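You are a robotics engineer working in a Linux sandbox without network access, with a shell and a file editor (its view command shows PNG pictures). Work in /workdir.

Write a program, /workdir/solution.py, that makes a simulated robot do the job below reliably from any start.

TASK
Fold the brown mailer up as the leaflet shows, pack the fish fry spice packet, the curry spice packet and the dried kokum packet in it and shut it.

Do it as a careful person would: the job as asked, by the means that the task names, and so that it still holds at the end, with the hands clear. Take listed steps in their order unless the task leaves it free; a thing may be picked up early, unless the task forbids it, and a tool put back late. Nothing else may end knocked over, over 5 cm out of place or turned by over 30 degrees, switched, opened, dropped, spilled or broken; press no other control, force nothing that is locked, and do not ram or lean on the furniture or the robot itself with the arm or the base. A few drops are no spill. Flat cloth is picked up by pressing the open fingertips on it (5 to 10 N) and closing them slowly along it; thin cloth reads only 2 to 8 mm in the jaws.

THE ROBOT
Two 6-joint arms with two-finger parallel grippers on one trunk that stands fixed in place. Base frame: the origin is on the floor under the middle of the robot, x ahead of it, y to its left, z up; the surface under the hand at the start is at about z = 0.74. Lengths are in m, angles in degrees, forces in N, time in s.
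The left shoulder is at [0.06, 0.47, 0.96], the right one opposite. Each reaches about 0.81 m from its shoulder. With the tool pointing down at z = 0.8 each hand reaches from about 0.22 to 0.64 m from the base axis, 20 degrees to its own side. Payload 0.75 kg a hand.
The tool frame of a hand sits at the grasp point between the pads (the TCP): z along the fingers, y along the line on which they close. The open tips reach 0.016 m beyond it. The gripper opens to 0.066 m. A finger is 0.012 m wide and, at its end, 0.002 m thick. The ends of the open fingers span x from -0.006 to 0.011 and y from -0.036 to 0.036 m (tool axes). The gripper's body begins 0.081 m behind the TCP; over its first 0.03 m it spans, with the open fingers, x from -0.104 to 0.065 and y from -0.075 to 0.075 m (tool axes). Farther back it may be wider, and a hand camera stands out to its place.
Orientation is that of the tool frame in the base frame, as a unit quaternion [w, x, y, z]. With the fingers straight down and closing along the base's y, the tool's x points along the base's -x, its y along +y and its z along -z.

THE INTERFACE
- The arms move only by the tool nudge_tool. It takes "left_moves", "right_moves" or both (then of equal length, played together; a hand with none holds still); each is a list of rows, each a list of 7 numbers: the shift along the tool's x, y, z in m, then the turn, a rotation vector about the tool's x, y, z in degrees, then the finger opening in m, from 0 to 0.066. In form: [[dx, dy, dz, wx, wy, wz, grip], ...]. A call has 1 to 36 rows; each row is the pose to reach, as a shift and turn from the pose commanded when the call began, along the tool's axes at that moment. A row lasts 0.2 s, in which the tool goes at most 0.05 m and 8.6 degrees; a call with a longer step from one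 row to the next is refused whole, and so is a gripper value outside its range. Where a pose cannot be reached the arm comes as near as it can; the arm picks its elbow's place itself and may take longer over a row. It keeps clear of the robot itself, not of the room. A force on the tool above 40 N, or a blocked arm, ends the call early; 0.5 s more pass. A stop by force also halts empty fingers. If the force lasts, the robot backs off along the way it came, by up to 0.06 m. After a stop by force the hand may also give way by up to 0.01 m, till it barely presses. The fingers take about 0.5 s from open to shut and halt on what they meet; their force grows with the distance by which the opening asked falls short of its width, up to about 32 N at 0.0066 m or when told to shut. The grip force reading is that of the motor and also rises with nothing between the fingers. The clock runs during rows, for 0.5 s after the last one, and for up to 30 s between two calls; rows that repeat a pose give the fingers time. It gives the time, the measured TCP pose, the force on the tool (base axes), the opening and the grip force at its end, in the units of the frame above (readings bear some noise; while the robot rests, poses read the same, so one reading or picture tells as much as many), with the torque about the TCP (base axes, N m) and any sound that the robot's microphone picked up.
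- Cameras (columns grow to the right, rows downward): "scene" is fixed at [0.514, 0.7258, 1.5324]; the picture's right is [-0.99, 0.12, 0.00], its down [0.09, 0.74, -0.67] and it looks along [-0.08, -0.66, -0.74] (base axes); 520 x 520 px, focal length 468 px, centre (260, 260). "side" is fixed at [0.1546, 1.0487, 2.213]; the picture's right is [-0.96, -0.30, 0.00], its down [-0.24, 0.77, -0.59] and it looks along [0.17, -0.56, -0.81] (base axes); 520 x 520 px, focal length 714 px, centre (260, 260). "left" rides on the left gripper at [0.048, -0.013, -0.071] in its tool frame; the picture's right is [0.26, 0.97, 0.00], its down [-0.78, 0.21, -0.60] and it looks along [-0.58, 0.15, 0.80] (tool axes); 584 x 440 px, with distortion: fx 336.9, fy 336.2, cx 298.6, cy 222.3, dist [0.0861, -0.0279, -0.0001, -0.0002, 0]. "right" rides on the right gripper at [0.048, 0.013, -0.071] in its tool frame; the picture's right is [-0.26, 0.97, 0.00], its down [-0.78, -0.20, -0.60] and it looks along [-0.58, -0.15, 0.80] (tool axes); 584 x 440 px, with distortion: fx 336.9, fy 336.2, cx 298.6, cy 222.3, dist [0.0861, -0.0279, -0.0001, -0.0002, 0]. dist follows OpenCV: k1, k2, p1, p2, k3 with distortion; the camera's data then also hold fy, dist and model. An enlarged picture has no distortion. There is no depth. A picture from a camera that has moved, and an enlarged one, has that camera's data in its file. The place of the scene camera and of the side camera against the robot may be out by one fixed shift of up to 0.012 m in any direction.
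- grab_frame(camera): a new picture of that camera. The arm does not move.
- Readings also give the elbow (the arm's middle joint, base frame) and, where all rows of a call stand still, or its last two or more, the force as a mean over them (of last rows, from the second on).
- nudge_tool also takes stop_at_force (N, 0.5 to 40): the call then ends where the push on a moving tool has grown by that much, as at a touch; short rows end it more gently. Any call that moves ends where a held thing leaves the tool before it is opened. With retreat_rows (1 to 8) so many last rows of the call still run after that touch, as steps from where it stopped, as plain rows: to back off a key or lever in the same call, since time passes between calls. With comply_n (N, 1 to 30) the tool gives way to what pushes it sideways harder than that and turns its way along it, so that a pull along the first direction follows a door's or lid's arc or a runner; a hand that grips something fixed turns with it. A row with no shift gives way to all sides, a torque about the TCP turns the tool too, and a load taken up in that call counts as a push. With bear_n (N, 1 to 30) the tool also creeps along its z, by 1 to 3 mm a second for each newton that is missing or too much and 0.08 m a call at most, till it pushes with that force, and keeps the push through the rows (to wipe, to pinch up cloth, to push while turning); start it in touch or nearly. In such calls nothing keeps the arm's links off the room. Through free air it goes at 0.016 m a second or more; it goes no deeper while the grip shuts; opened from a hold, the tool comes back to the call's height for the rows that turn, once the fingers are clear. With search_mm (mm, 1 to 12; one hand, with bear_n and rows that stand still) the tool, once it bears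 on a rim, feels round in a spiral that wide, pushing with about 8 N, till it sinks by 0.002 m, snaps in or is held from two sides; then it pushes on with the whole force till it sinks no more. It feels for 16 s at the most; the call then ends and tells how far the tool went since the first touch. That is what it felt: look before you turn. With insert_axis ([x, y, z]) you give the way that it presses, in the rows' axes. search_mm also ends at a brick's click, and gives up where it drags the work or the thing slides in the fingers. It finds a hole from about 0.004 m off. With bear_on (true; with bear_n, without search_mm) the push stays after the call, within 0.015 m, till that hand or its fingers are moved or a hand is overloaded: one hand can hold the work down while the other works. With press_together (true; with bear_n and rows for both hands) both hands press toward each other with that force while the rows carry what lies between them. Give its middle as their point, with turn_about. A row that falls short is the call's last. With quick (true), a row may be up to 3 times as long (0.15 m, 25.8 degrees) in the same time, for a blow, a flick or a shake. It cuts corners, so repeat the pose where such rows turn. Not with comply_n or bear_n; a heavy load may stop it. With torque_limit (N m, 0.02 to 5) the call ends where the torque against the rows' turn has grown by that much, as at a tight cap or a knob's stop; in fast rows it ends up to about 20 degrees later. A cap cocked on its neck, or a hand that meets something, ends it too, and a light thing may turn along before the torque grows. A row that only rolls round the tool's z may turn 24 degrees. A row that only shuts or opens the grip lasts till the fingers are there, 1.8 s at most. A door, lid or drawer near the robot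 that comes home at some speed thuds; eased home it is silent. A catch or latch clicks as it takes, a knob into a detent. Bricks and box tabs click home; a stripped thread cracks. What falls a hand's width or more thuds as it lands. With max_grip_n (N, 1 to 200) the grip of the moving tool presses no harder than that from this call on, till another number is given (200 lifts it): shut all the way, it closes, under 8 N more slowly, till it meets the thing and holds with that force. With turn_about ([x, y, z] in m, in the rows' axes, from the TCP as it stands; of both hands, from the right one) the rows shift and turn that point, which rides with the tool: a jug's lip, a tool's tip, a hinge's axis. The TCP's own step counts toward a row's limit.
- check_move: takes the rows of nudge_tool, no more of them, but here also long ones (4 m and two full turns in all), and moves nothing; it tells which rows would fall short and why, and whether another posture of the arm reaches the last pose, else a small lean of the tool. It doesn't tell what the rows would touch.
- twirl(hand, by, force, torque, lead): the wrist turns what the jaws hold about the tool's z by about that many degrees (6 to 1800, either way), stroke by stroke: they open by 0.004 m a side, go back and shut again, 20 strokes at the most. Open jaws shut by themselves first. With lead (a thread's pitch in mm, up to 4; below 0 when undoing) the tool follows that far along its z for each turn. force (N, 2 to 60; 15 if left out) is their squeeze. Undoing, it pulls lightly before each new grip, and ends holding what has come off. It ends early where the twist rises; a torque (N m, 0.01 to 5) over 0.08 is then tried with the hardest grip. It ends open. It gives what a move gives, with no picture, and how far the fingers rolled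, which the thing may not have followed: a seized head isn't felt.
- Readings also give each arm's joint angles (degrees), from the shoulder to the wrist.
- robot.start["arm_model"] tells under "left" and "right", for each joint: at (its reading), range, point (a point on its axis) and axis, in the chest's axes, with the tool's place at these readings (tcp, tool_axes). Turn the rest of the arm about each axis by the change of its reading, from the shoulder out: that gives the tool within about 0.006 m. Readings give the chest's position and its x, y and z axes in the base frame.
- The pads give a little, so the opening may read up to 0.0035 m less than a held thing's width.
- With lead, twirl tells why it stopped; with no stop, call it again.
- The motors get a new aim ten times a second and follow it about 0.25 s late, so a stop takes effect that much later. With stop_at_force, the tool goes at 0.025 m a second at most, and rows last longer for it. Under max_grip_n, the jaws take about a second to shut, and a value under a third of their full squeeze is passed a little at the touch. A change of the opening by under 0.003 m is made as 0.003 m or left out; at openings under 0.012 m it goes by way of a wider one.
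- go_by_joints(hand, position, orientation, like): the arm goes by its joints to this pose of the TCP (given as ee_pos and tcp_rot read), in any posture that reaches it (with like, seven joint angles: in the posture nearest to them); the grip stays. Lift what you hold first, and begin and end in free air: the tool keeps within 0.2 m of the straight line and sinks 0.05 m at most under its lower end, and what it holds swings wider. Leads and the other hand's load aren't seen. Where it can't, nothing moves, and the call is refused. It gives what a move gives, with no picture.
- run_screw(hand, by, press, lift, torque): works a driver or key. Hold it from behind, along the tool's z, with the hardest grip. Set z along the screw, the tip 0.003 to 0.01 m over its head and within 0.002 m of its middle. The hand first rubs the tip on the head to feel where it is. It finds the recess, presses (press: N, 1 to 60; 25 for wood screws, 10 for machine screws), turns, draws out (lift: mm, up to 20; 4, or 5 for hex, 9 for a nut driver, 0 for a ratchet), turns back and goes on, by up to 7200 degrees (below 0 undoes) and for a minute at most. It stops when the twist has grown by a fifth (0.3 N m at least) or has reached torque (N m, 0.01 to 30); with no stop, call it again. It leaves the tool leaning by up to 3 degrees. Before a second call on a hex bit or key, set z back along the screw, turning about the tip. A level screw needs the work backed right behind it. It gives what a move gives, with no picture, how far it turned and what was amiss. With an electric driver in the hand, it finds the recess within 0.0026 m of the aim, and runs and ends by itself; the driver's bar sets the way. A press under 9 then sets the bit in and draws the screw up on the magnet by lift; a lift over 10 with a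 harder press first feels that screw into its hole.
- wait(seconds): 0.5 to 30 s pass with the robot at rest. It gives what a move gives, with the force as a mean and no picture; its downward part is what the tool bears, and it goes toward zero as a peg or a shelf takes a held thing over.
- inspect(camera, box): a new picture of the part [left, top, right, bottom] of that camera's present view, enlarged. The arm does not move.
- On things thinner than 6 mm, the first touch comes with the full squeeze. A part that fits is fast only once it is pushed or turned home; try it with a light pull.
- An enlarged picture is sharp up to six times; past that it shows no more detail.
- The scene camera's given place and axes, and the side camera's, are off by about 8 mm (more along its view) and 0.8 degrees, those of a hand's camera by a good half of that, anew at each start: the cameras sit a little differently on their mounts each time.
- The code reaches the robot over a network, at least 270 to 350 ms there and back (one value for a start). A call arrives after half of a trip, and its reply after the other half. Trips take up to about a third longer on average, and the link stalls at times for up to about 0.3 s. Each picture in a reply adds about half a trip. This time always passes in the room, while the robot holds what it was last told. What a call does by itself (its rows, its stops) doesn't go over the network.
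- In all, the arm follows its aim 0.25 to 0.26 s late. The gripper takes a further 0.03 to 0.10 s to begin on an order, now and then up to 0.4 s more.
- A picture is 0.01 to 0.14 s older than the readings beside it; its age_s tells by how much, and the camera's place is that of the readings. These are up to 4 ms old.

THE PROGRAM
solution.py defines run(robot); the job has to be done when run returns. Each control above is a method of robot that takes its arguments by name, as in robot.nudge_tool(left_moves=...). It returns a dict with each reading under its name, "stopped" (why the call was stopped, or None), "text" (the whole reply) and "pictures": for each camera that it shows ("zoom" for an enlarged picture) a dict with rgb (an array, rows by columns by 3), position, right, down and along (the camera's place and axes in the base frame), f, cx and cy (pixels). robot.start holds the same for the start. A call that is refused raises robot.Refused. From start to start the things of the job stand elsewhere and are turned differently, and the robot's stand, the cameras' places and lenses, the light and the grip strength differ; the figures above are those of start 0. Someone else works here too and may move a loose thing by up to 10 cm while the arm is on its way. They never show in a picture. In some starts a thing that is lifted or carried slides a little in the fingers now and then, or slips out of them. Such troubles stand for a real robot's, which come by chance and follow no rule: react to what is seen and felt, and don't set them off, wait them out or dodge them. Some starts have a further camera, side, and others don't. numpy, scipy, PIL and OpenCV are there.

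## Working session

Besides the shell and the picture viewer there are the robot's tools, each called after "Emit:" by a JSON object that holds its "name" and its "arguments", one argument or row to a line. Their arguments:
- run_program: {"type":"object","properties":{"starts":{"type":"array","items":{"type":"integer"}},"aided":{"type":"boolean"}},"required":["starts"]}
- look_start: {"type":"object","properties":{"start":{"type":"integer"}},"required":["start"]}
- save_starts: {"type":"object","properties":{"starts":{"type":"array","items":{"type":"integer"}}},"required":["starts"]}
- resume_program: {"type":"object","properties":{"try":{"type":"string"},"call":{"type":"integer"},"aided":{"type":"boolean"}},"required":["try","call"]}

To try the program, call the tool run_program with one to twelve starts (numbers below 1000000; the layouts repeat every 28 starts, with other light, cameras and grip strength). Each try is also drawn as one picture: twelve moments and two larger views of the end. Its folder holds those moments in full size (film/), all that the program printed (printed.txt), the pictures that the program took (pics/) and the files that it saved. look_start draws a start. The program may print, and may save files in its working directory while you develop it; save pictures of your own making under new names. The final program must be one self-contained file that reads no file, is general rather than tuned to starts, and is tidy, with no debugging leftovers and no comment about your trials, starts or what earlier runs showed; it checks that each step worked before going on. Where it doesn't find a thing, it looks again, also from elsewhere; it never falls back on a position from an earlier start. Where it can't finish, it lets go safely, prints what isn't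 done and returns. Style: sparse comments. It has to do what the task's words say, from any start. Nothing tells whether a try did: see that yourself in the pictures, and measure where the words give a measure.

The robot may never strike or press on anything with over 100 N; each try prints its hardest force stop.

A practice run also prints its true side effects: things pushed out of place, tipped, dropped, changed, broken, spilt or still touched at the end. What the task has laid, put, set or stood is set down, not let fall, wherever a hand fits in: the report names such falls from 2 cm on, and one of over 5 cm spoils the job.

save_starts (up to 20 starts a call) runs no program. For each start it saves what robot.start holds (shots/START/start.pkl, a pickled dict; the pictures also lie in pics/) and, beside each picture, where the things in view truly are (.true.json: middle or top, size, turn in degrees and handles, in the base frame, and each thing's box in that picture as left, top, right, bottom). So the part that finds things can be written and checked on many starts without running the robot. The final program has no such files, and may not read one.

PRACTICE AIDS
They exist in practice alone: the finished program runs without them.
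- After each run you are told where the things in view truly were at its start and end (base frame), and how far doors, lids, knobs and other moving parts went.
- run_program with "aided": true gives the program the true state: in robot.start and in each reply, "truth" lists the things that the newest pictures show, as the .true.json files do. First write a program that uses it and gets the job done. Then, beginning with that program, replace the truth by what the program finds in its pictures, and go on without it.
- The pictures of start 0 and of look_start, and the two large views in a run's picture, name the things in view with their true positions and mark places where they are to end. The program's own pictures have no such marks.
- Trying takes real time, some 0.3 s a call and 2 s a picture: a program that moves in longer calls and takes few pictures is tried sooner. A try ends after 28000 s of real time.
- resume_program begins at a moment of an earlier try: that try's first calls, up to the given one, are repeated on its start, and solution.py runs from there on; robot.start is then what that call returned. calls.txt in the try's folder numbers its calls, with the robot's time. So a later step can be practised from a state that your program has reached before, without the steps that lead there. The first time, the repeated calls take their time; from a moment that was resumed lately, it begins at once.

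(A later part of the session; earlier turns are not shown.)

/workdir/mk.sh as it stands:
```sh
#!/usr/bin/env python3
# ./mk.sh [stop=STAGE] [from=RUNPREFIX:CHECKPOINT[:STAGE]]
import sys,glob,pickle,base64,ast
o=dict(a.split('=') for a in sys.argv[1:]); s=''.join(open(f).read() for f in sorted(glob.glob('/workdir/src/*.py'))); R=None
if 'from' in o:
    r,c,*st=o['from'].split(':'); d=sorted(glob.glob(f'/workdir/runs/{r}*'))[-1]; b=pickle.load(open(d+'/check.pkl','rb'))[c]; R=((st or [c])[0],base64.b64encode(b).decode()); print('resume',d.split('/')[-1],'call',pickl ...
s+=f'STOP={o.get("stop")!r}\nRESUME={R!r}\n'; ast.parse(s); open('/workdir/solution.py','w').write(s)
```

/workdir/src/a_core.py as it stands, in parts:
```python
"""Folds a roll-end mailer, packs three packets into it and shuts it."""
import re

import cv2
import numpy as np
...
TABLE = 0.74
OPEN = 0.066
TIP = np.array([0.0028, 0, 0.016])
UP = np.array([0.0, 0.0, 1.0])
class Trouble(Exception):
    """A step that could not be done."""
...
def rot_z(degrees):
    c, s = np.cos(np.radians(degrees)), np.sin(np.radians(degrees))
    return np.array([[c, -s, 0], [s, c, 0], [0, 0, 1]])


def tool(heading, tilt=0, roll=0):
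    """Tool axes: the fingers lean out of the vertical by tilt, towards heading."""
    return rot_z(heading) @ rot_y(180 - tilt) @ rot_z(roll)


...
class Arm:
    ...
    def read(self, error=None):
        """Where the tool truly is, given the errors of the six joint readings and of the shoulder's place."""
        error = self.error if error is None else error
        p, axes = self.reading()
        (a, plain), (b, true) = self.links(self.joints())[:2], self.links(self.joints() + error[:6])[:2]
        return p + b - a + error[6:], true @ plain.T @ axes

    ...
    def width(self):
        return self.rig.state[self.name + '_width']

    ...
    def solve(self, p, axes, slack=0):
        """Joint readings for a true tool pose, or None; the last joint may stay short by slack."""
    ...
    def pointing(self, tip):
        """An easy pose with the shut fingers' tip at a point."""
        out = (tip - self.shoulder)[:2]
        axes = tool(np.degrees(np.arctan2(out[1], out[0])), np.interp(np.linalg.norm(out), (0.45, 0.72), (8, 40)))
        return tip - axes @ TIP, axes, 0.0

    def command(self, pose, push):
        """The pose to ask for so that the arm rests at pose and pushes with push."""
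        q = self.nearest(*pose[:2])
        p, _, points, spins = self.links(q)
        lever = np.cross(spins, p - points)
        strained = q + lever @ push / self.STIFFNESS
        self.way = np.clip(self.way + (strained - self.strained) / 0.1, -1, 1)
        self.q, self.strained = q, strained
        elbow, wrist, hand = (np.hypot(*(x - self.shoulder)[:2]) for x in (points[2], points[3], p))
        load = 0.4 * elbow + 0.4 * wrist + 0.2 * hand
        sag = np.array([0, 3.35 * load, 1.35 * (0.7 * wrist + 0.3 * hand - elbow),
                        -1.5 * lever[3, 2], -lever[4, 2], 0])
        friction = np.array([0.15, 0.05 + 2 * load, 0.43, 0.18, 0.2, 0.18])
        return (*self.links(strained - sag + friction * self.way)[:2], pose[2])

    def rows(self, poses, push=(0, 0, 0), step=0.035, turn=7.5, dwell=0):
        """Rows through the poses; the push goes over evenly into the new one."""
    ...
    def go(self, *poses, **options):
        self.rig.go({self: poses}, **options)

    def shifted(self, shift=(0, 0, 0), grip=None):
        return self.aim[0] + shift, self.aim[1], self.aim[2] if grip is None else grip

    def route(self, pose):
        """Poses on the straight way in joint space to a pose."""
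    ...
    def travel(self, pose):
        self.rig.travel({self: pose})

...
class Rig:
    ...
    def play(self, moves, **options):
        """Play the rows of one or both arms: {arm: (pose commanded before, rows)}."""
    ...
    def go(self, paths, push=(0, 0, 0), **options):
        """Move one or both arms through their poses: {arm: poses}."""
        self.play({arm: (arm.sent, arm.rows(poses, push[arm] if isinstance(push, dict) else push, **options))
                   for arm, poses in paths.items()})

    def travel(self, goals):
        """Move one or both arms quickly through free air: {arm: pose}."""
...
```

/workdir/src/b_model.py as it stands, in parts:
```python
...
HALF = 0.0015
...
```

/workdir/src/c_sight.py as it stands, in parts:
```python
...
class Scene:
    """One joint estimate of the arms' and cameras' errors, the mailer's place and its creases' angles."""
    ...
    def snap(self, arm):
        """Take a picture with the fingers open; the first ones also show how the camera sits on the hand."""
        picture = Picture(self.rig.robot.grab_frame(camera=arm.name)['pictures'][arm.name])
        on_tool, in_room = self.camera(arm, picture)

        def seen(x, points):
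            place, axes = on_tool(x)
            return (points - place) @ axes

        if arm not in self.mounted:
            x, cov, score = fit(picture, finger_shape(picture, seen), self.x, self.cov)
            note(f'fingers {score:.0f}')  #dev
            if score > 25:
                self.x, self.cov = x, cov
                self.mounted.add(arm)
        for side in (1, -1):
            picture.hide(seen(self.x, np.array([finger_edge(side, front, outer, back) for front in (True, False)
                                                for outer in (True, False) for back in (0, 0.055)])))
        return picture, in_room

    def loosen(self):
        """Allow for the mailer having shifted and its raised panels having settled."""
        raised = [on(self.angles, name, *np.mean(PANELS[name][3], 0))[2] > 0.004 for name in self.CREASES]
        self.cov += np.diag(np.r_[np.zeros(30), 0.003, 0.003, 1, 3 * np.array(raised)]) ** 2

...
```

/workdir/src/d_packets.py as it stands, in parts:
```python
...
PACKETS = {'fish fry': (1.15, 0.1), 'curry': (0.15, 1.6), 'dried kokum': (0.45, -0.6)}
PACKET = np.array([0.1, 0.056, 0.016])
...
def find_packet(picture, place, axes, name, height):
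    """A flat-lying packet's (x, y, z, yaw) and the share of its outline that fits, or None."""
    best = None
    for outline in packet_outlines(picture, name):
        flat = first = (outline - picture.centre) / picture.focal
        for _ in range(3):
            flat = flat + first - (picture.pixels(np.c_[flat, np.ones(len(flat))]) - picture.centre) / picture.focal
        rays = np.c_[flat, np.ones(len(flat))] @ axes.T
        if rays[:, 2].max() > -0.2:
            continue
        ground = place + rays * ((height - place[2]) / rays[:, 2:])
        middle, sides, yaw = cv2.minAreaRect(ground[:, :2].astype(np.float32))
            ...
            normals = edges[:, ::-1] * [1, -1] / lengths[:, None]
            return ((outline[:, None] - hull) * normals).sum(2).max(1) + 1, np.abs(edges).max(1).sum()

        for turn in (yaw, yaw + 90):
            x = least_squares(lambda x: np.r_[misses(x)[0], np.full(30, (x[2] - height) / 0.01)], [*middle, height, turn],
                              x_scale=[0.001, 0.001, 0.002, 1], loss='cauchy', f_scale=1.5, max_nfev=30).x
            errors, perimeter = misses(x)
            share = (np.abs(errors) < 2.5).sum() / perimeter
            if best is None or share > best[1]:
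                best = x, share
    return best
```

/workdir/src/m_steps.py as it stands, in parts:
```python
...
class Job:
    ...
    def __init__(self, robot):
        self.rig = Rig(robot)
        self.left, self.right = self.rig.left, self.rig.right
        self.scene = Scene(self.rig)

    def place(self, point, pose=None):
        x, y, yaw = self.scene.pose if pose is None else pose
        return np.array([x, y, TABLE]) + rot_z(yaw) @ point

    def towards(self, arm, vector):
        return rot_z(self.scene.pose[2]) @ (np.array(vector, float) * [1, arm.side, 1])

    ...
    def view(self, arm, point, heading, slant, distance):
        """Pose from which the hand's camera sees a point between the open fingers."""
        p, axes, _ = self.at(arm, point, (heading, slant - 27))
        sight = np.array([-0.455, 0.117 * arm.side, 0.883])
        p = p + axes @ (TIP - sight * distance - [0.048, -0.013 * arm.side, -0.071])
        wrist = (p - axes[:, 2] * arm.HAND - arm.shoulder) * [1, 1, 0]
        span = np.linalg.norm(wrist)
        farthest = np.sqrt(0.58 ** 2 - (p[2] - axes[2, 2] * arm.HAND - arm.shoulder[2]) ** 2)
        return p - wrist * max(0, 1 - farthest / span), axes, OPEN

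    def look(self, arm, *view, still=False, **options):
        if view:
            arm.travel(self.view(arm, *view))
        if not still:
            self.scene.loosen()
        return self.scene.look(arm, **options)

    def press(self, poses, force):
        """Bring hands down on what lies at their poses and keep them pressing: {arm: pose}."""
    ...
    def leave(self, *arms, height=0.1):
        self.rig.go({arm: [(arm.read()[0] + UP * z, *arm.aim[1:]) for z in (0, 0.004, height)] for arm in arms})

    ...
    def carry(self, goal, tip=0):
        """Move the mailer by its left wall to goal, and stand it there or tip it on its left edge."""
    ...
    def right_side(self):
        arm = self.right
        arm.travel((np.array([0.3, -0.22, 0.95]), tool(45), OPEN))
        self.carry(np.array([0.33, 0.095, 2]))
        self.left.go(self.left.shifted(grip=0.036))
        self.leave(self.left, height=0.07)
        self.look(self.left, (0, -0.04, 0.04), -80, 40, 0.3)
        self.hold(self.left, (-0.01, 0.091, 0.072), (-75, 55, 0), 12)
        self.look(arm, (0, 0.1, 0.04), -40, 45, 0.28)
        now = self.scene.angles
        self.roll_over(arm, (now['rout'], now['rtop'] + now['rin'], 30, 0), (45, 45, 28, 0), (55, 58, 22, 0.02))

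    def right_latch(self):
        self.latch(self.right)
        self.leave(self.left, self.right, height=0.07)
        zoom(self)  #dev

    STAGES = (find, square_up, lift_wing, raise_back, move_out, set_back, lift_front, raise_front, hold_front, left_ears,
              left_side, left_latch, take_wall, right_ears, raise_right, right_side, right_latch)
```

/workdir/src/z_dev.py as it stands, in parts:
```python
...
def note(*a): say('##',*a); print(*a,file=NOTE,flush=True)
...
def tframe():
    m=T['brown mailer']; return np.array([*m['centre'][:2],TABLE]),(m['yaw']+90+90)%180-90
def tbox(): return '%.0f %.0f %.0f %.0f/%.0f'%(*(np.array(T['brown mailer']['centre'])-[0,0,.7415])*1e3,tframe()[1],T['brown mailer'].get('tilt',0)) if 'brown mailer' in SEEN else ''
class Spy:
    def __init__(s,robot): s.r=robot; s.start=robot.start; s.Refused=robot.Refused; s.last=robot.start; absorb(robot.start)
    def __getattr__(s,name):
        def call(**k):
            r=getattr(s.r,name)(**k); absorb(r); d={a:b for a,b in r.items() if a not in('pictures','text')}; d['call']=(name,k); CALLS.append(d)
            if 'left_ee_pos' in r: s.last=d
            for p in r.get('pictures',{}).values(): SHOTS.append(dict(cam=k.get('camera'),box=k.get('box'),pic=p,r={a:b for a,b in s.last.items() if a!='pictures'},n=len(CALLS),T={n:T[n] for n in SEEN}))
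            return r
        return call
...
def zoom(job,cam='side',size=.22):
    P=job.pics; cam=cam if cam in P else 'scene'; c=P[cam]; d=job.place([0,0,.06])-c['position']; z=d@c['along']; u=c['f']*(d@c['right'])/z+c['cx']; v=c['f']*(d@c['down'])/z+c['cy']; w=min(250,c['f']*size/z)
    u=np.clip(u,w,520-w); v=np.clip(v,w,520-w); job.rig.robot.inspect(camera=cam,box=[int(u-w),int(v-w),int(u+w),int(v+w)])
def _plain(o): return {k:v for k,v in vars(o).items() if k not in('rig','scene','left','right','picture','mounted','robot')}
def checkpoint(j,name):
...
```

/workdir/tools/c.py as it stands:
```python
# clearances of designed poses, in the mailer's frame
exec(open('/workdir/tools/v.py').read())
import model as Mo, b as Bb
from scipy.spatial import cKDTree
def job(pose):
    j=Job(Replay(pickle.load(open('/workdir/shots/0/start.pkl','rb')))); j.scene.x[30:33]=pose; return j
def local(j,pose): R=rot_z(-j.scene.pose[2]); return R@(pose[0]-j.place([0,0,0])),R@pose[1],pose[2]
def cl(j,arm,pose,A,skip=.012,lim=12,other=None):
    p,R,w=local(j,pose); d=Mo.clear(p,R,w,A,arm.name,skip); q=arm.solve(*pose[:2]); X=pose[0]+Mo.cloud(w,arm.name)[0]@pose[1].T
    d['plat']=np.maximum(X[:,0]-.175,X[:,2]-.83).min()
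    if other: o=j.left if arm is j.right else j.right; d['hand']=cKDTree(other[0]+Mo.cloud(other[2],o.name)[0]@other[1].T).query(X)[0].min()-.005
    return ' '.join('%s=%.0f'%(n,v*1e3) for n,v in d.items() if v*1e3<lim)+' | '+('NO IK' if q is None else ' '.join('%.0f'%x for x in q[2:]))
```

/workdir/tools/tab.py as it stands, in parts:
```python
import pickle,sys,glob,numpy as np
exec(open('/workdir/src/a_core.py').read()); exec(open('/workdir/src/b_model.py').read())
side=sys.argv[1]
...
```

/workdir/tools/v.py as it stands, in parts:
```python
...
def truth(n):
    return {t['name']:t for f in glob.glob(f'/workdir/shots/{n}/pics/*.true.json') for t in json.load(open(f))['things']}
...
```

View /workdir/view/m1.png

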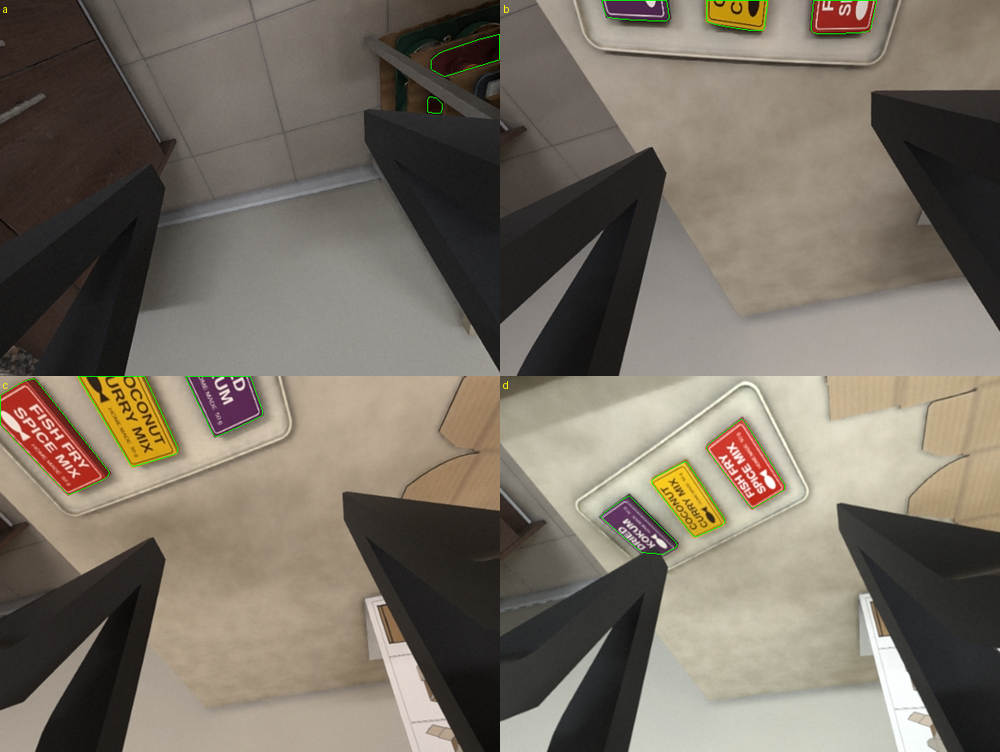

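```bash
cd /workdir && python3 - <<'E'
s=open('src/a_core.py').read()
s=s.replace('''    def command(self, pose, push):''','''    def viewing(self, point, heading, slant, distance):
        """Pose from which the hand's camera sees a point between the open fingers."""
        axes = tool(heading, slant - 27)
        p = point - axes @ (np.array([-0.455, 0.117 * self.side, 0.883]) * distance + [0.048, -0.013 * self.side, -0.071])
        wrist = p - axes[:, 2] * self.HAND - self.shoulder
        excess = max(0, 1 - np.sqrt(0.58 ** 2 - wrist[2] ** 2) / np.linalg.norm(wrist[:2]))
        return p - wrist * [excess, excess, 0], axes, OPEN

    def command(self, pose, push):''')
s=s.replace('''    def shifted(self, shift''','''    def grip(self, opening, force=200):
        self.rig.play({self: (self.sent, self.rows([self.shifted(grip=opening)], self.push, dwell=0.4))}, max_grip_n=force)

    def shifted(self, shift''')
open('src/a_core.py','w').write(s)
s=open('src/c_sight.py').read()
s=s.replace('''        return picture, in_room

    def loosen''','''        self.latest = picture, in_room
        return self.latest

    def loosen''')
s=s.replace('''    def loosen(self):''','''    def packet(self, name, height):
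        """Fit a packet to the latest picture."""
        picture, in_room = self.latest
        return find_packet(picture, *in_room(self.x), name, height)

    def loosen(self):''')
open('src/c_sight.py','w').write(s)
s=open('src/d_packets.py').read()
s=s.replace("the share of its outline that fits, or None.","the share of its outline that fits.").replace("best = None\n","best = None, 0\n").replace("if best is None or share > best[1]","if share > best[1]")
open('src/d_packets.py','w').write(s)
s=open('src/z_dev.py').read()
s=s.replace("'picture','mounted','robot'","'picture','mounted','robot','latest'")
open('src/z_dev.py','w').write(s)
s=open('src/m_steps.py').read()
a=s.index('        """Pose from which the hand\'s camera sees'); b=s.index("    def look(self, arm, *view")
s=s[:a]+'''        spot = self.place(np.array(point) * [1, arm.side, 1])
        return arm.viewing(spot, self.scene.pose[2] + arm.side * heading, slant, distance)

'''+s[b:]
s=s.replace("        self.scene = Scene(self.rig)\n","        self.scene = Scene(self.rig)\n        self.spots, self.packed = {}, []\n")
a=s.index("    STAGES = (")
s=s[:a]+'''    def glance(self, point, *view):
        """Look at a part of the table with the right hand and note the packets there."""
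        self.right.travel(self.right.viewing(np.array(point), *view))
        self.scene.snap(self.right)
        fits = {name: self.scene.packet(name, TABLE + 0.012) for name in PACKETS if name not in self.packed}
        self.spots.update({name: spot for name, (spot, share) in fits.items() if share > 0.45})
        note('glance', *['%s %.2f %s' % (k[:4], s, '' if x is None else terr(k, x)) for k, (x, s) in fits.items()])  #dev
        return fits

    def handling(self, spot):
        """Heading, tilt and pose for taking a packet, and the pose for laying it in; None where it is out of reach.

        The fingers do not fit down to the mailer's floor, so a low packet is held near one end and set on the other.
        """
        arm, floor = self.right, 2 * HALF + PACKET[2] * len(self.packed)
        height = max(0.036, floor + 0.0065)
        pitch = np.degrees(np.arcsin((height - floor - 0.0065) / 0.078))
        options = []
        for heading, end, lean in product((spot[3], spot[3] + 180), (1, -1), (18, 22, 26, 30)):
            tilt, along = lean - end * pitch, end * (0.028 if pitch > 1 else 0.01)
            tips = (spot[:3] + rot_z(heading) @ [along, 0, -0.001], self.place((0, along, height)))
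            take, lay = ((tip - axes @ TIP, axes, 0.0)
                         for tip, axes in zip(tips, (tool(heading, tilt), tool(self.scene.pose[2] + 90, lean))))
            joints = [arm.solve(p + UP * z, axes) for p, axes, _ in (take, lay) for z in (0, 0.1)]
            if all(q is not None and q[4] > 14 for q in joints) and take[0][0] - 0.11 * take[1][0, 2] > 0.255:
                options.append((abs(tilt) + lean + 0.1 * abs(joints[0][5] - joints[2][5]), heading, tilt, take, lay))
        return min(options, key=lambda option: option[0])[1:] if options else None

    def locate(self, name):
        """Find a packet, and measure it from close by with the hand turned as for taking it."""
        for overview in ((0.47, -0.24), (0.36, -0.2), (0.5, -0.4), (0.56, -0.1), (0.33, -0.42), (0.4, 0.05)):
            if name not in self.spots:
                self.glance((*overview, TABLE), 30, 27, 0.42)
            for _ in range(3):
                if name not in self.spots:
                    break
                guess = self.spots.pop(name)
                heading, tilt = (self.handling(guess) or (30, 20))[:2]
                spot, share = self.glance(guess[:3], heading, tilt + 27, 0.23)[name]
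                if share > 0.75 and np.linalg.norm(spot[:2] - guess[:2]) < 0.03:
                    return self.spots.pop(name)
        raise Trouble(f'the {name} packet is not to be seen')

    def pull(self, spot):
        """Drag a packet towards the right shoulder with a fingertip."""
        arm = self.right
        way = (arm.shoulder - spot[:3]) * [1, 1, 0]
        way /= np.linalg.norm(way)
        pose = arm.pointing(spot[:3] + UP * PACKET[2] / 2)
        arm.travel((pose[0] + UP * 0.06, *pose[1:]))
        self.press({arm: pose}, 5)
        arm.go(arm.shifted(way * 0.075), push=2.5 * way - 5 * UP, step=0.008)
        self.leave(arm)

    def take(self, pose):
        """Grasp a packet and lift it; tell whether it is held."""
        arm, (p, axes, _) = self.right, pose
        arm.travel((p - axes[:, 2] * 0.05, axes, OPEN))
        arm.go((p - axes[:, 2] * 0.018, axes, OPEN), step=0.015, dwell=0.2)
        p = p - axes[:, 1] * ((arm.read()[0] - arm.aim[0]) @ axes[:, 1])
        arm.go((p, axes, OPEN), step=0.005)
        self.mark('down %s' % ((arm.read()[0] - pose[0]) @ axes * 1e3).round(1))  #dev
        if arm.read()[0][2] < p[2] + 0.005:
            arm.grip(0, 18)
        self.mark('gripped %.1f' % (arm.width() * 1e3))  #dev
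        if not self.holding():
            arm.grip(OPEN)
        arm.go(arm.shifted(UP * 0.02), arm.shifted(UP * 0.065), step=0.02)
        return self.holding()

    def holding(self):
        return 0.048 < self.right.width() < 0.061

    def lay(self, pose):
        """Carry the held packet in from the right, past the lid, and set it down in the mailer."""
        arm, (p, axes, _) = self.right, pose
        above = p + UP * (TABLE + 0.13 - (p + axes @ TIP)[2])
        beside = above + self.towards(arm, (-0.01, 0.22, 0))
        arm.go(*arm.route((beside, axes, 0.0)), (above, axes, 0.0), step=0.045, turn=8.4)
        if self.holding():
            arm.go((p + UP * 0.03, axes, 0.0), step=0.02)
            p = p - (arm.read()[0] - arm.aim[0]) * [1, 1, 0]
            arm.go((p, axes, 0.0), step=0.006)
            self.mark('laid %s w %.1f' % (((arm.read()[0] - pose[0]) * 1e3).round(1), arm.width() * 1e3))  #dev
        arm.grip(0.061)
        arm.go((above, axes, 0.061), step=0.02)

    def inside(self, name):
        """Look into the mailer and tell whether the packet lies there."""
        self.look(self.right, (0, 0, 0.03), -80, 35, 0.27)
        spot, share = self.scene.packet(name, TABLE + 0.011 + PACKET[2] * len(self.packed))
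        note('inside', name, share, '' if spot is None else terr(name, spot), tpack(name))  #dev
        return share > 0.3 and np.all(np.abs(rot_z(-self.scene.pose[2]) @ (spot[:3] - self.place((0, 0, 0)))) < [0.04, 0.07, 0.065])

    def pack(self):
        arm = self.right
        self.spots, self.packed = {}, []  #dev
        self.rig.travel({self.left: self.view(self.left, (0, 0.1, 0.03), -80, 50, 0.36),
                         arm: self.view(arm, (0, 0, 0.03), -80, 35, 0.27)})
        self.look(arm)
        waiting = list(PACKETS)
        for _ in range(10):
            name = waiting[0]
            arm.travel(self.view(arm, (0, 0.2, 0.03), -60, 30, 0.3))
            spot = self.locate(name)
            plan = self.handling(spot)
            if plan is None:
                self.pull(spot)
                continue
            if self.take(plan[2]):
                self.lay(plan[3])
            if self.inside(name):
                self.packed.append(waiting.pop(0))
            if not waiting:
                zoom(self)  #dev
                return
        raise Trouble(f'the {waiting[0]} packet is not in the mailer')

'''+s[a:].replace("right_side, right_latch)","right_side, right_latch, pack)")
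open('src/m_steps.py','w').write(s)
s=open('src/a_core.py').read().replace("import re\n","import re\nfrom itertools import product\n"); open('src/a_core.py','w').write(s)
s=open('src/z_dev.py').read().replace("class Spy:","""def tfind(k): return next((t for n,t in T.items() if n.startswith(k) and n in SEEN),None)
def terr(k,x):
    t=tfind(k); return '?' if t is None else '%.0f %.0f %.0f %.0f'%(*(x[:3]-t['centre'])*1e3,(x[3]-t['yaw']+90)%180-90)
def tpack(k):
    t=tfind(k)
    if t is None or 'brown mailer' not in T: return ''
    c,y=tframe(); return 'in box %s yaw %.0f tilt %.0f'%((rot_z(-y)@(t['centre']-c)*1e3).round(),(t['yaw']-y)%180,t['tilt'])
class Spy:"""); open('src/z_dev.py','w').write(s)
E
./mk.sh from=060:end:pack; cat > /tmp/t.py <<'E'
exec(open('/workdir/tools/c.py').read())
A=dict(front=90,back=89,lid=-32,rwing=-10,**{s+k:v for s in 'lr' for k,v in dict(out=90,top=82,fe=90,be=90).items()},lin=98,rin=98)
j=job((.33,.095,2))
for n in range(28):
    T=truth(n); o=[]; j.packed=[]
    for k in PACKETS:
        t=[v for a,v in T.items() if a.startswith(k)][0]; h=j.handling(np.array([*t['centre'],t['yaw']]))
        if h is None: o.append('NONE')
        else:
            o.append('%.0f %.0f '%((h[0]+180)%360-180,h[1])+cl(j,j.right,(*h[2][:2],OPEN),A,lim=8).split('|')[0])
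            if n==0: print(cl(j,j.right,(*h[3][:2],.061),A))
        j.packed.append(k)
    print(n,' | '.join(o))
E
python3 /tmp/t.py
```

```text
resume 060_start23 call 209
front=0 back=1 lid=1 | 43 13 57 -35
front=0 back=1 lid=1 | 43 13 57 -35
front=3 back=4 lid=4 | 45 10 60 -34
0 87 2   | 80 14   | 86 18  
1 52 2   | 45 14   | 51 18  
2 43 2   | 36 14   | 42 18  
3 86 2   | 79 14   | 85 18  
4 39 2   | 32 14   | 38 18  
5 45 2   | 38 14   | 44 18  
6 101 2   | 94 14   | 100 18  
7 87 2   | 80 14   | 86 18  
8 13 2   | 6 14   | 12 18 rwing=-1 
9 128 2   | 121 14   | 127 18  
10 99 2   | 92 14   | 98 18  
11 99 2   | 92 14   | 98 18  
12 81 2   | 74 14   | 80 18  
13 105 2   | 98 14   | 104 18  
14 86 2   | 79 14   | 85 18  
15 68 2   | 61 14   | 67 18  
16 140 2   | 133 14   | 139 18  
17 97 2   | 90 14   | 96 18  
18 -113 2   | 60 14   | 66 18  
19 -17 2   | -24 14   | 162 18  
20 85 2   | 78 14   | 84 18  
21 119 2   | 112 14   | 118 18  
22 93 2   | 86 14   | 92 18  
23 6 2   | -1 14   | -175 18 rbe=1 rout=-1 rtop=-0 rin=4 rwing=5 
24 80 2   | 73 14   | 79 18  
25 NONE | 119 14   | 125 18  
26 -23 2   | 150 14   | 156 18  
27 18 2   | 11 14   | NONE
```

```bash
cd /workdir && cat >> /tmp/t.py <<'E'
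a=j.right
for h in (17,-163):
  for t in (0,10,18,26):
    ax=tool(h,t); print(h,t,[a.solve(np.array([.392,-.31,.751+z])-ax@TIP,ax) for z in (0,.1)])
E
python3 /tmp/t.py | tail -8
```

```text
17 0 [array([ 25.6651,  26.1905, 115.7208,  -0.    ,  38.0887,   8.6651]), array([ 25.6651,  12.9557, 112.0997,  -0.    ,  54.9447,   8.6651])]
17 10 [array([ 26.633 ,  22.3689, 124.3441,  -4.1822,  23.481 ,  13.3262]), array([ 26.633 ,   7.5178, 120.7397,  -2.4934,  41.9077,  11.3455])]
17 18 [array([ 27.552 ,  20.5023, 130.7677, -16.5229,  11.4773,  26.2563]), array([ 27.552 ,   3.9164, 127.4565,  -6.2961,  31.0653,  15.4452])]
17 26 [None, array([ 28.6103,   1.2158, 133.9245, -14.9846,  19.9508,  24.585 ])]
-163 0 [array([  25.7973,   25.5331,  117.0396,    0.    ,   37.4273, -171.2027]), array([  25.7973,   12.0922,  113.399 ,    0.    ,   54.5088, -171.2027])]
-163 10 [None, None]
-163 18 [None, None]
-163 26 [None, None]
```

```bash
cd /workdir && python3 - <<'E'
s=open('src/m_steps.py').read()
a=s.index("        height = max(0.036, floor + 0.0065)"); b=s.index("    def locate(")
s=s[:a]+'''        options = []
        for heading, end, lean, extra in product((spot[3], spot[3] + 180), (1, -1), (14, 18, 22, 26, 30), (0, 0.008, 0.016)):
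            height = max(0.038, floor + 0.0065) + extra
            pitch = np.degrees(np.arcsin((height - floor - 0.0065) / 0.078))
            tilt, along = lean - end * pitch, end * (0.028 if pitch > 1 else 0.01)
            tips = (spot[:3] + rot_z(heading) @ [along, 0, -0.001], self.place((0, along, height)))
            take, lay = ((tip - axes @ TIP, axes, 0.0)
                         for tip, axes in zip(tips, (tool(heading, tilt), tool(self.scene.pose[2] + 90, lean))))
            joints = [arm.solve(p + UP * z, axes) for p, axes, _ in (take, lay) for z in (0, 0.1)]
            if (all(q is not None and q[2] > 28 and q[4] > 18 for q in joints) and tilt < 42
                    and take[0][0] - 0.11 * take[1][0, 2] > 0.255):
                cost = abs(tilt) + lean + 3000 * extra + 0.1 * abs(joints[0][5] - joints[2][5])
                options.append((cost, heading, tilt, take, lay))
        return min(options, key=lambda option: option[0])[1:] if options else None

'''+s[b:]
s=s.replace('''            plan = self.handling(spot)
            if plan is None:
                self.pull(spot)
                continue
''','''            plan = self.handling(spot)
            x, y, _ = self.local(spot[:3])
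            if plan is None or -0.13 < x < 0.2 and y > -0.17:
                if name in postponed or len(waiting) == 1:
                    self.pull(spot)
                else:
                    postponed.add(name)
                    waiting.append(waiting.pop(0))
                continue
''').replace("waiting = list(PACKETS)\n","waiting, postponed = list(PACKETS), set()\n")
s=s.replace("np.abs(rot_z(-self.scene.pose[2]) @ (spot[:3] - self.place((0, 0, 0))))","np.abs(self.local(spot[:3]))")
s=s.replace("    def towards(self, arm, vector):","    def local(self, point):\n        return rot_z(-self.scene.pose[2]) @ (point - self.place((0, 0, 0)))\n\n    def towards(self, arm, vector):")
s=s.replace("self.carry(np.array([0.33, 0.095, 2]))","self.carry(np.array([0.33, 0.11, 2]))")
open('src/m_steps.py','w').write(s)
E
sed -i 's/job((.33,.095,2))/job((.33,.11,2))/; /^a=j.right/,$d' /tmp/t.py; python3 /tmp/t.py | grep -E '=|NONE|^[0-3] '; ./mk.sh from=060:end:pack
```

```text
front=0 back=1 lid=1 | 43 16 54 -37
front=3 back=4 lid=3 | 50 8 62 -34
front=3 back=4 lid=4 | 48 10 59 -35
0 87 5   | 80 23   | 86 18  
1 52 5   | 45 23   | 51 18  
2 43 5   | 36 17   | 42 14  
3 86 5   | 79 23   | 85 18  
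25 NONE | 119 23   | 125 18  
resume 060_start23 call 209
```

Emit:
{"name": "resume_program", "arguments": {
  "try": "060_start23",
  "call": 209,
  "aided": true
}}

```text
start 23: the program ran to its end; ended at 481 s after 52 calls; force stops 0; side effects: none; picture: runs/061_start23/film.png
truly, at the start (base frame, m): brown mailer middle [0.397, 0.313, 0.741], turned -111.0 degrees; fish fry spice packet middle [0.327, -0.259, 0.752], turned 6.0 degrees; brown mailer inside top [0.4, 0.312, 0.743], turned -111.0 degrees; curry spice packet middle [0.322, -0.164, 0.752], turned -1.0 degrees; dried kokum packet middle [0.317, -0.069, 0.752], turned 5.0 degrees; narrow parcel tray middle [0.322, -0.164, 0.745], turned 3.0 degrees; brown mailer right front ear middle [0.272, 0.23, 0.741], turned to -0.0 degrees (shut 90.0, open 0.0); brown mailer right outer wall middle [0.347, 0.183, 0.741], turned to -0.0 degrees (shut 90.0, open 0.0); brown mailer right inner wall middle [0.319, 0.109, 0.741], turned to 0.0 degrees (shut 90.0, open 0.0); brown mailer front wall middle [0.315, 0.345, 0.741], turned to -0.0 degrees (shut 90.0, open 0.0); brown mailer right wall top middle [0.332, 0.145, 0.741], turned to 0.0 degrees (shut 90.0, open 0.0); brown mailer right back ear middle [0.434, 0.168, 0.741], turned to 0.0 degrees (shut 90.0, open 0.0); brown mailer back wall middle [0.479, 0.282, 0.741], turned to -0.0 degrees (shut 90.0, open 0.0); brown mailer left front ear middle [0.359, 0.459, 0.741], turned to -0.0 degrees (shut 90.0, open 0.0); brown mailer right lid wing middle [0.516, 0.141, 0.741], turned to 0.0 degrees (shut 90.0, open 0.0); brown mailer left outer wall middle [0.446, 0.444, 0.741], turned to -0.0 degrees (shut 90.0, open 0.0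)
truly, at the end (base frame, m): brown mailer middle [0.329, 0.098, 0.741], turned -88.0 degrees; fish fry spice packet middle [0.33, 0.099, 0.751], turned 96.0 degrees; brown mailer inside top [0.333, 0.098, 0.743], turned -88.0 degrees; curry spice packet middle [0.329, 0.093, 0.767], turned -89.0 degrees; dried kokum packet middle [0.327, 0.09, 0.783], turned -88.0 degrees; brown mailer right wall top middle [0.332, -0.002, 0.815], turned to 81.1 degrees (shut 90.0, open 0.0); brown mailer right lid wing middle [0.416, -0.018, 0.853], turned to -10.1 degrees (shut 90.0, open 0.0); brown mailer right front ear middle [0.303, -0.003, 0.777], turned to 89.5 degrees (shut 90.0, open 0.0); brown mailer right inner wall middle [0.332, 0.002, 0.78], turned to 98.3 degrees (shut 90.0, open 0.0); brown mailer right outer wall middle [0.332, -0.006, 0.778], turned to 89.7 degrees (shut 90.0, open 0.0); brown mailer right back ear middle [0.361, -0.001, 0.777], turned to 89.5 degrees (shut 90.0, open 0.0); brown mailer lid middle [0.408, 0.101, 0.857], turned to -31.5 degrees (shut 90.0, open 0.0); brown mailer front wall middle [0.276, 0.096, 0.778], turned to 89.0 degrees (shut 90.0, open 0.0); brown mailer tuck flap middle [0.452, 0.102, 0.927], turned to 0.1 degrees (shut 90.0, open 0.0); brown mailer back wall middle [0.381, 0.1, 0.778], turned to 89.0 degrees (shut 90.0, open 0.0); brown mailer left wall top middle [0.325, 0.198, 0.814], turned to 92.5 degrees (shut 90.0, open 0.0)
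truly, parts that move: brown mailer right front ear turns from 90 (shut) to 0 (open) degrees: -0 at the start, -0 to 93.1 on the way, 89.5 at the end; brown mailer right outer wall turns from 90 (shut) to 0 (open) degrees: -0 at the start, -0 to 90.3 on the way, 89.7 at the end; brown mailer right inner wall turns from 90 (shut) to 0 (open) degrees: 0 at the start, 0 to 110.6 on the way, 98.3 at the end; brown mailer front wall turns from 90 (shut) to 0 (open) degrees: -0 at the start, -0 to 90.4 on the way, 89 at the end; brown mailer right wall top turns from 90 (shut) to 0 (open) degrees: 0 at the start, 0 to 98.9 on the way, 81.1 at the end; brown mailer right back ear turns from 90 (shut) to 0 (open) degrees: 0 at the start, 0 to 93.7 on the way, 89.5 at the end; brown mailer back wall turns from 90 (shut) to 0 (open) degrees: -0 at the start, -0 to 89.4 on the way, 89 at the end; brown mailer left front ear turns from 90 (shut) to 0 (open) degrees: -0 at the start, -0 to 89.5 on the way, 89.5 at the end
```

```bash
cd /workdir && ./nt | sed -E 's/ ([lr](fe|be|in|top|out)|front|back)=[^ ]*//g'; ./zm l -1
```

```text
== 061_start23
209 392s >> pack
211 look r 126 2 -1 .3 lid=-33(-32) rwing=-12(-10)?
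glance fish .67 0 -2 3 1 curr .95 1 1 -6 1 drie .96 0 3 -6 1
glance fish .96 4 -0 -1 1 curr .48 1 12 -65 -90 drie .20 -3 -65 0 1
219 down [-.5 4. -1.5] | 328 99 0 2/0 lwing=-3 rwing=-10
220 gripped 55.4 | 328 99 0 2/0 lwing=-3 rwing=-10
224 laid [4. -1.3 -.2] w 55.4 | 328 100 0 2/0 lid=-32
228 look r 137 2 -2 1.0 lid=-33(-32) rwing=-15(-10)?
inside fish fry .963876247856734 3 -2 -0 0 in box [1. 2. 11.] yaw 95 tilt 0
glance curr .70 4 2 -2 1 drie .85 2 5 -1 0
glance curr .96 2 -2 -1 1 drie .43 -13 4 -9 11
236 down [-.5 . -.6] | 330 99 -1 2/0 lwing=-3 rwing=-10
237 gripped 55.4 | 330 99 -1 2/0 lwing=-3 rwing=-10
241 laid [1.5 -.5 1.5] w 55.4 | 330 99 -1 2/0 lid=-32
245 look r 140 1 -2 .8 lid=-33(-32) rwing=-16(-10)?
inside curry .9547797035048665 3 -2 0 2 in box [-. -6. 27.] yaw 89 tilt 0
glance drie .90 -1 -3 -3 1
251 down [-.9 -.9 -1.2] | 330 99 -1 2/0 lid=-32 rwing=-10
252 gripped 55.4 | 330 99 -1 2/0 lid=-32 rwing=-10
256 laid [.8 -.6 -.7] w 55.4 | 330 99 -1 2/0 lid=-32
260 look r 106 1 -1 .3 lid=-34(-32) rwing=-20(-10)?
inside dried kokum .9604721573906796 1 -2 2 1 in box [-2. -8. 43.] yaw 90 tilt 0
261 480s >> end
1
```

```bash
cd /workdir && ./lg | grep -v '^##' | cut -c1-70 | sed -n '4,14p;17,26p'
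```

```text
213 398s r [327 -285 1043] [-1 -4 3] F [0 1 -2] w65.9 | 328 99 0 2/0 f
215 400s r [264 -261 887] [-1 -1 1] F [2 0 2] w65.9 | 328 99 0 2/0 lfe
217 403s r [358 -266 817] [1 -3 1] F [-1 -2 1] w65.9 | 328 99 0 2/0 lf
218 404s r [358 -267 784] [0 -4 0] F [-2 0 1] w65.9 | 328 99 0 2/0 lfe
219 406s r [358 -259 768] [0 0 1] F [-2 -2 1] w65.9 | 328 99 0 2/0 lfe
220 408s r [359 -259 767] [1 1 1] F [-1 -2 1] w55.4 | 328 99 0 2/0 lfe
221 410s r [358 -260 830] [0 0 -1] F [0 0 -2] w55.4 | 328 99 0 2/0 lfe
222 414s r [325 122 884] [-4 0 -2] F [-3 -6 -1] w55.4 | 328 99 0 2/0 b
223 416s r [325 123 824] [-4 1 0] F [0 0 1] w55.4 | 328 99 0 2/0 back=
224 418s r [333 121 794] [0 -1 0] F [0 0 1] w55.4 | 328 100 0 2/0 back
225 419s r [332 121 792] [0 0 -2] F [-2 -3 1] w61.4 | 330 99 0 2/0 bac
229 425s r [280 -182 956] [1 -2 -3] F [3 4 0] w65.9 | 330 99 -1 2/0 lf
230 427s r [306 -263 785] [2 -1 -2] F [1 0 1] w65.9 | 330 99 -1 2/0 lf
232 430s r [433 -274 851] [-1 -1 2] F [-3 -2 0] w65.9 | 330 99 -1 2/0 
234 432s r [379 -262 812] [0 0 0] F [4 2 -1] w65.9 | 330 99 -1 2/0 lfe
235 434s r [367 -262 782] [0 0 0] F [0 0 1] w65.9 | 330 99 -1 2/0 lfe=
236 436s r [359 -262 767] [0 0 1] F [1 0 2] w65.9 | 330 99 -1 2/0 lfe=
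237 437s r [359 -262 766] [-1 0 0] F [3 1 5] w55.4 | 330 99 -1 2/0 lfe
238 439s r [360 -261 829] [0 1 -1] F [1 0 -4] w55.4 | 330 99 -1 2/0 lf
239 444s r [334 70 886] [0 2 0] F [-2 -4 0] w55.4 | 330 99 -1 2/0 back
240 446s r [332 69 825] [-2 1 1] F [0 1 1] w55.4 | 330 99 -1 2/0 back=
```

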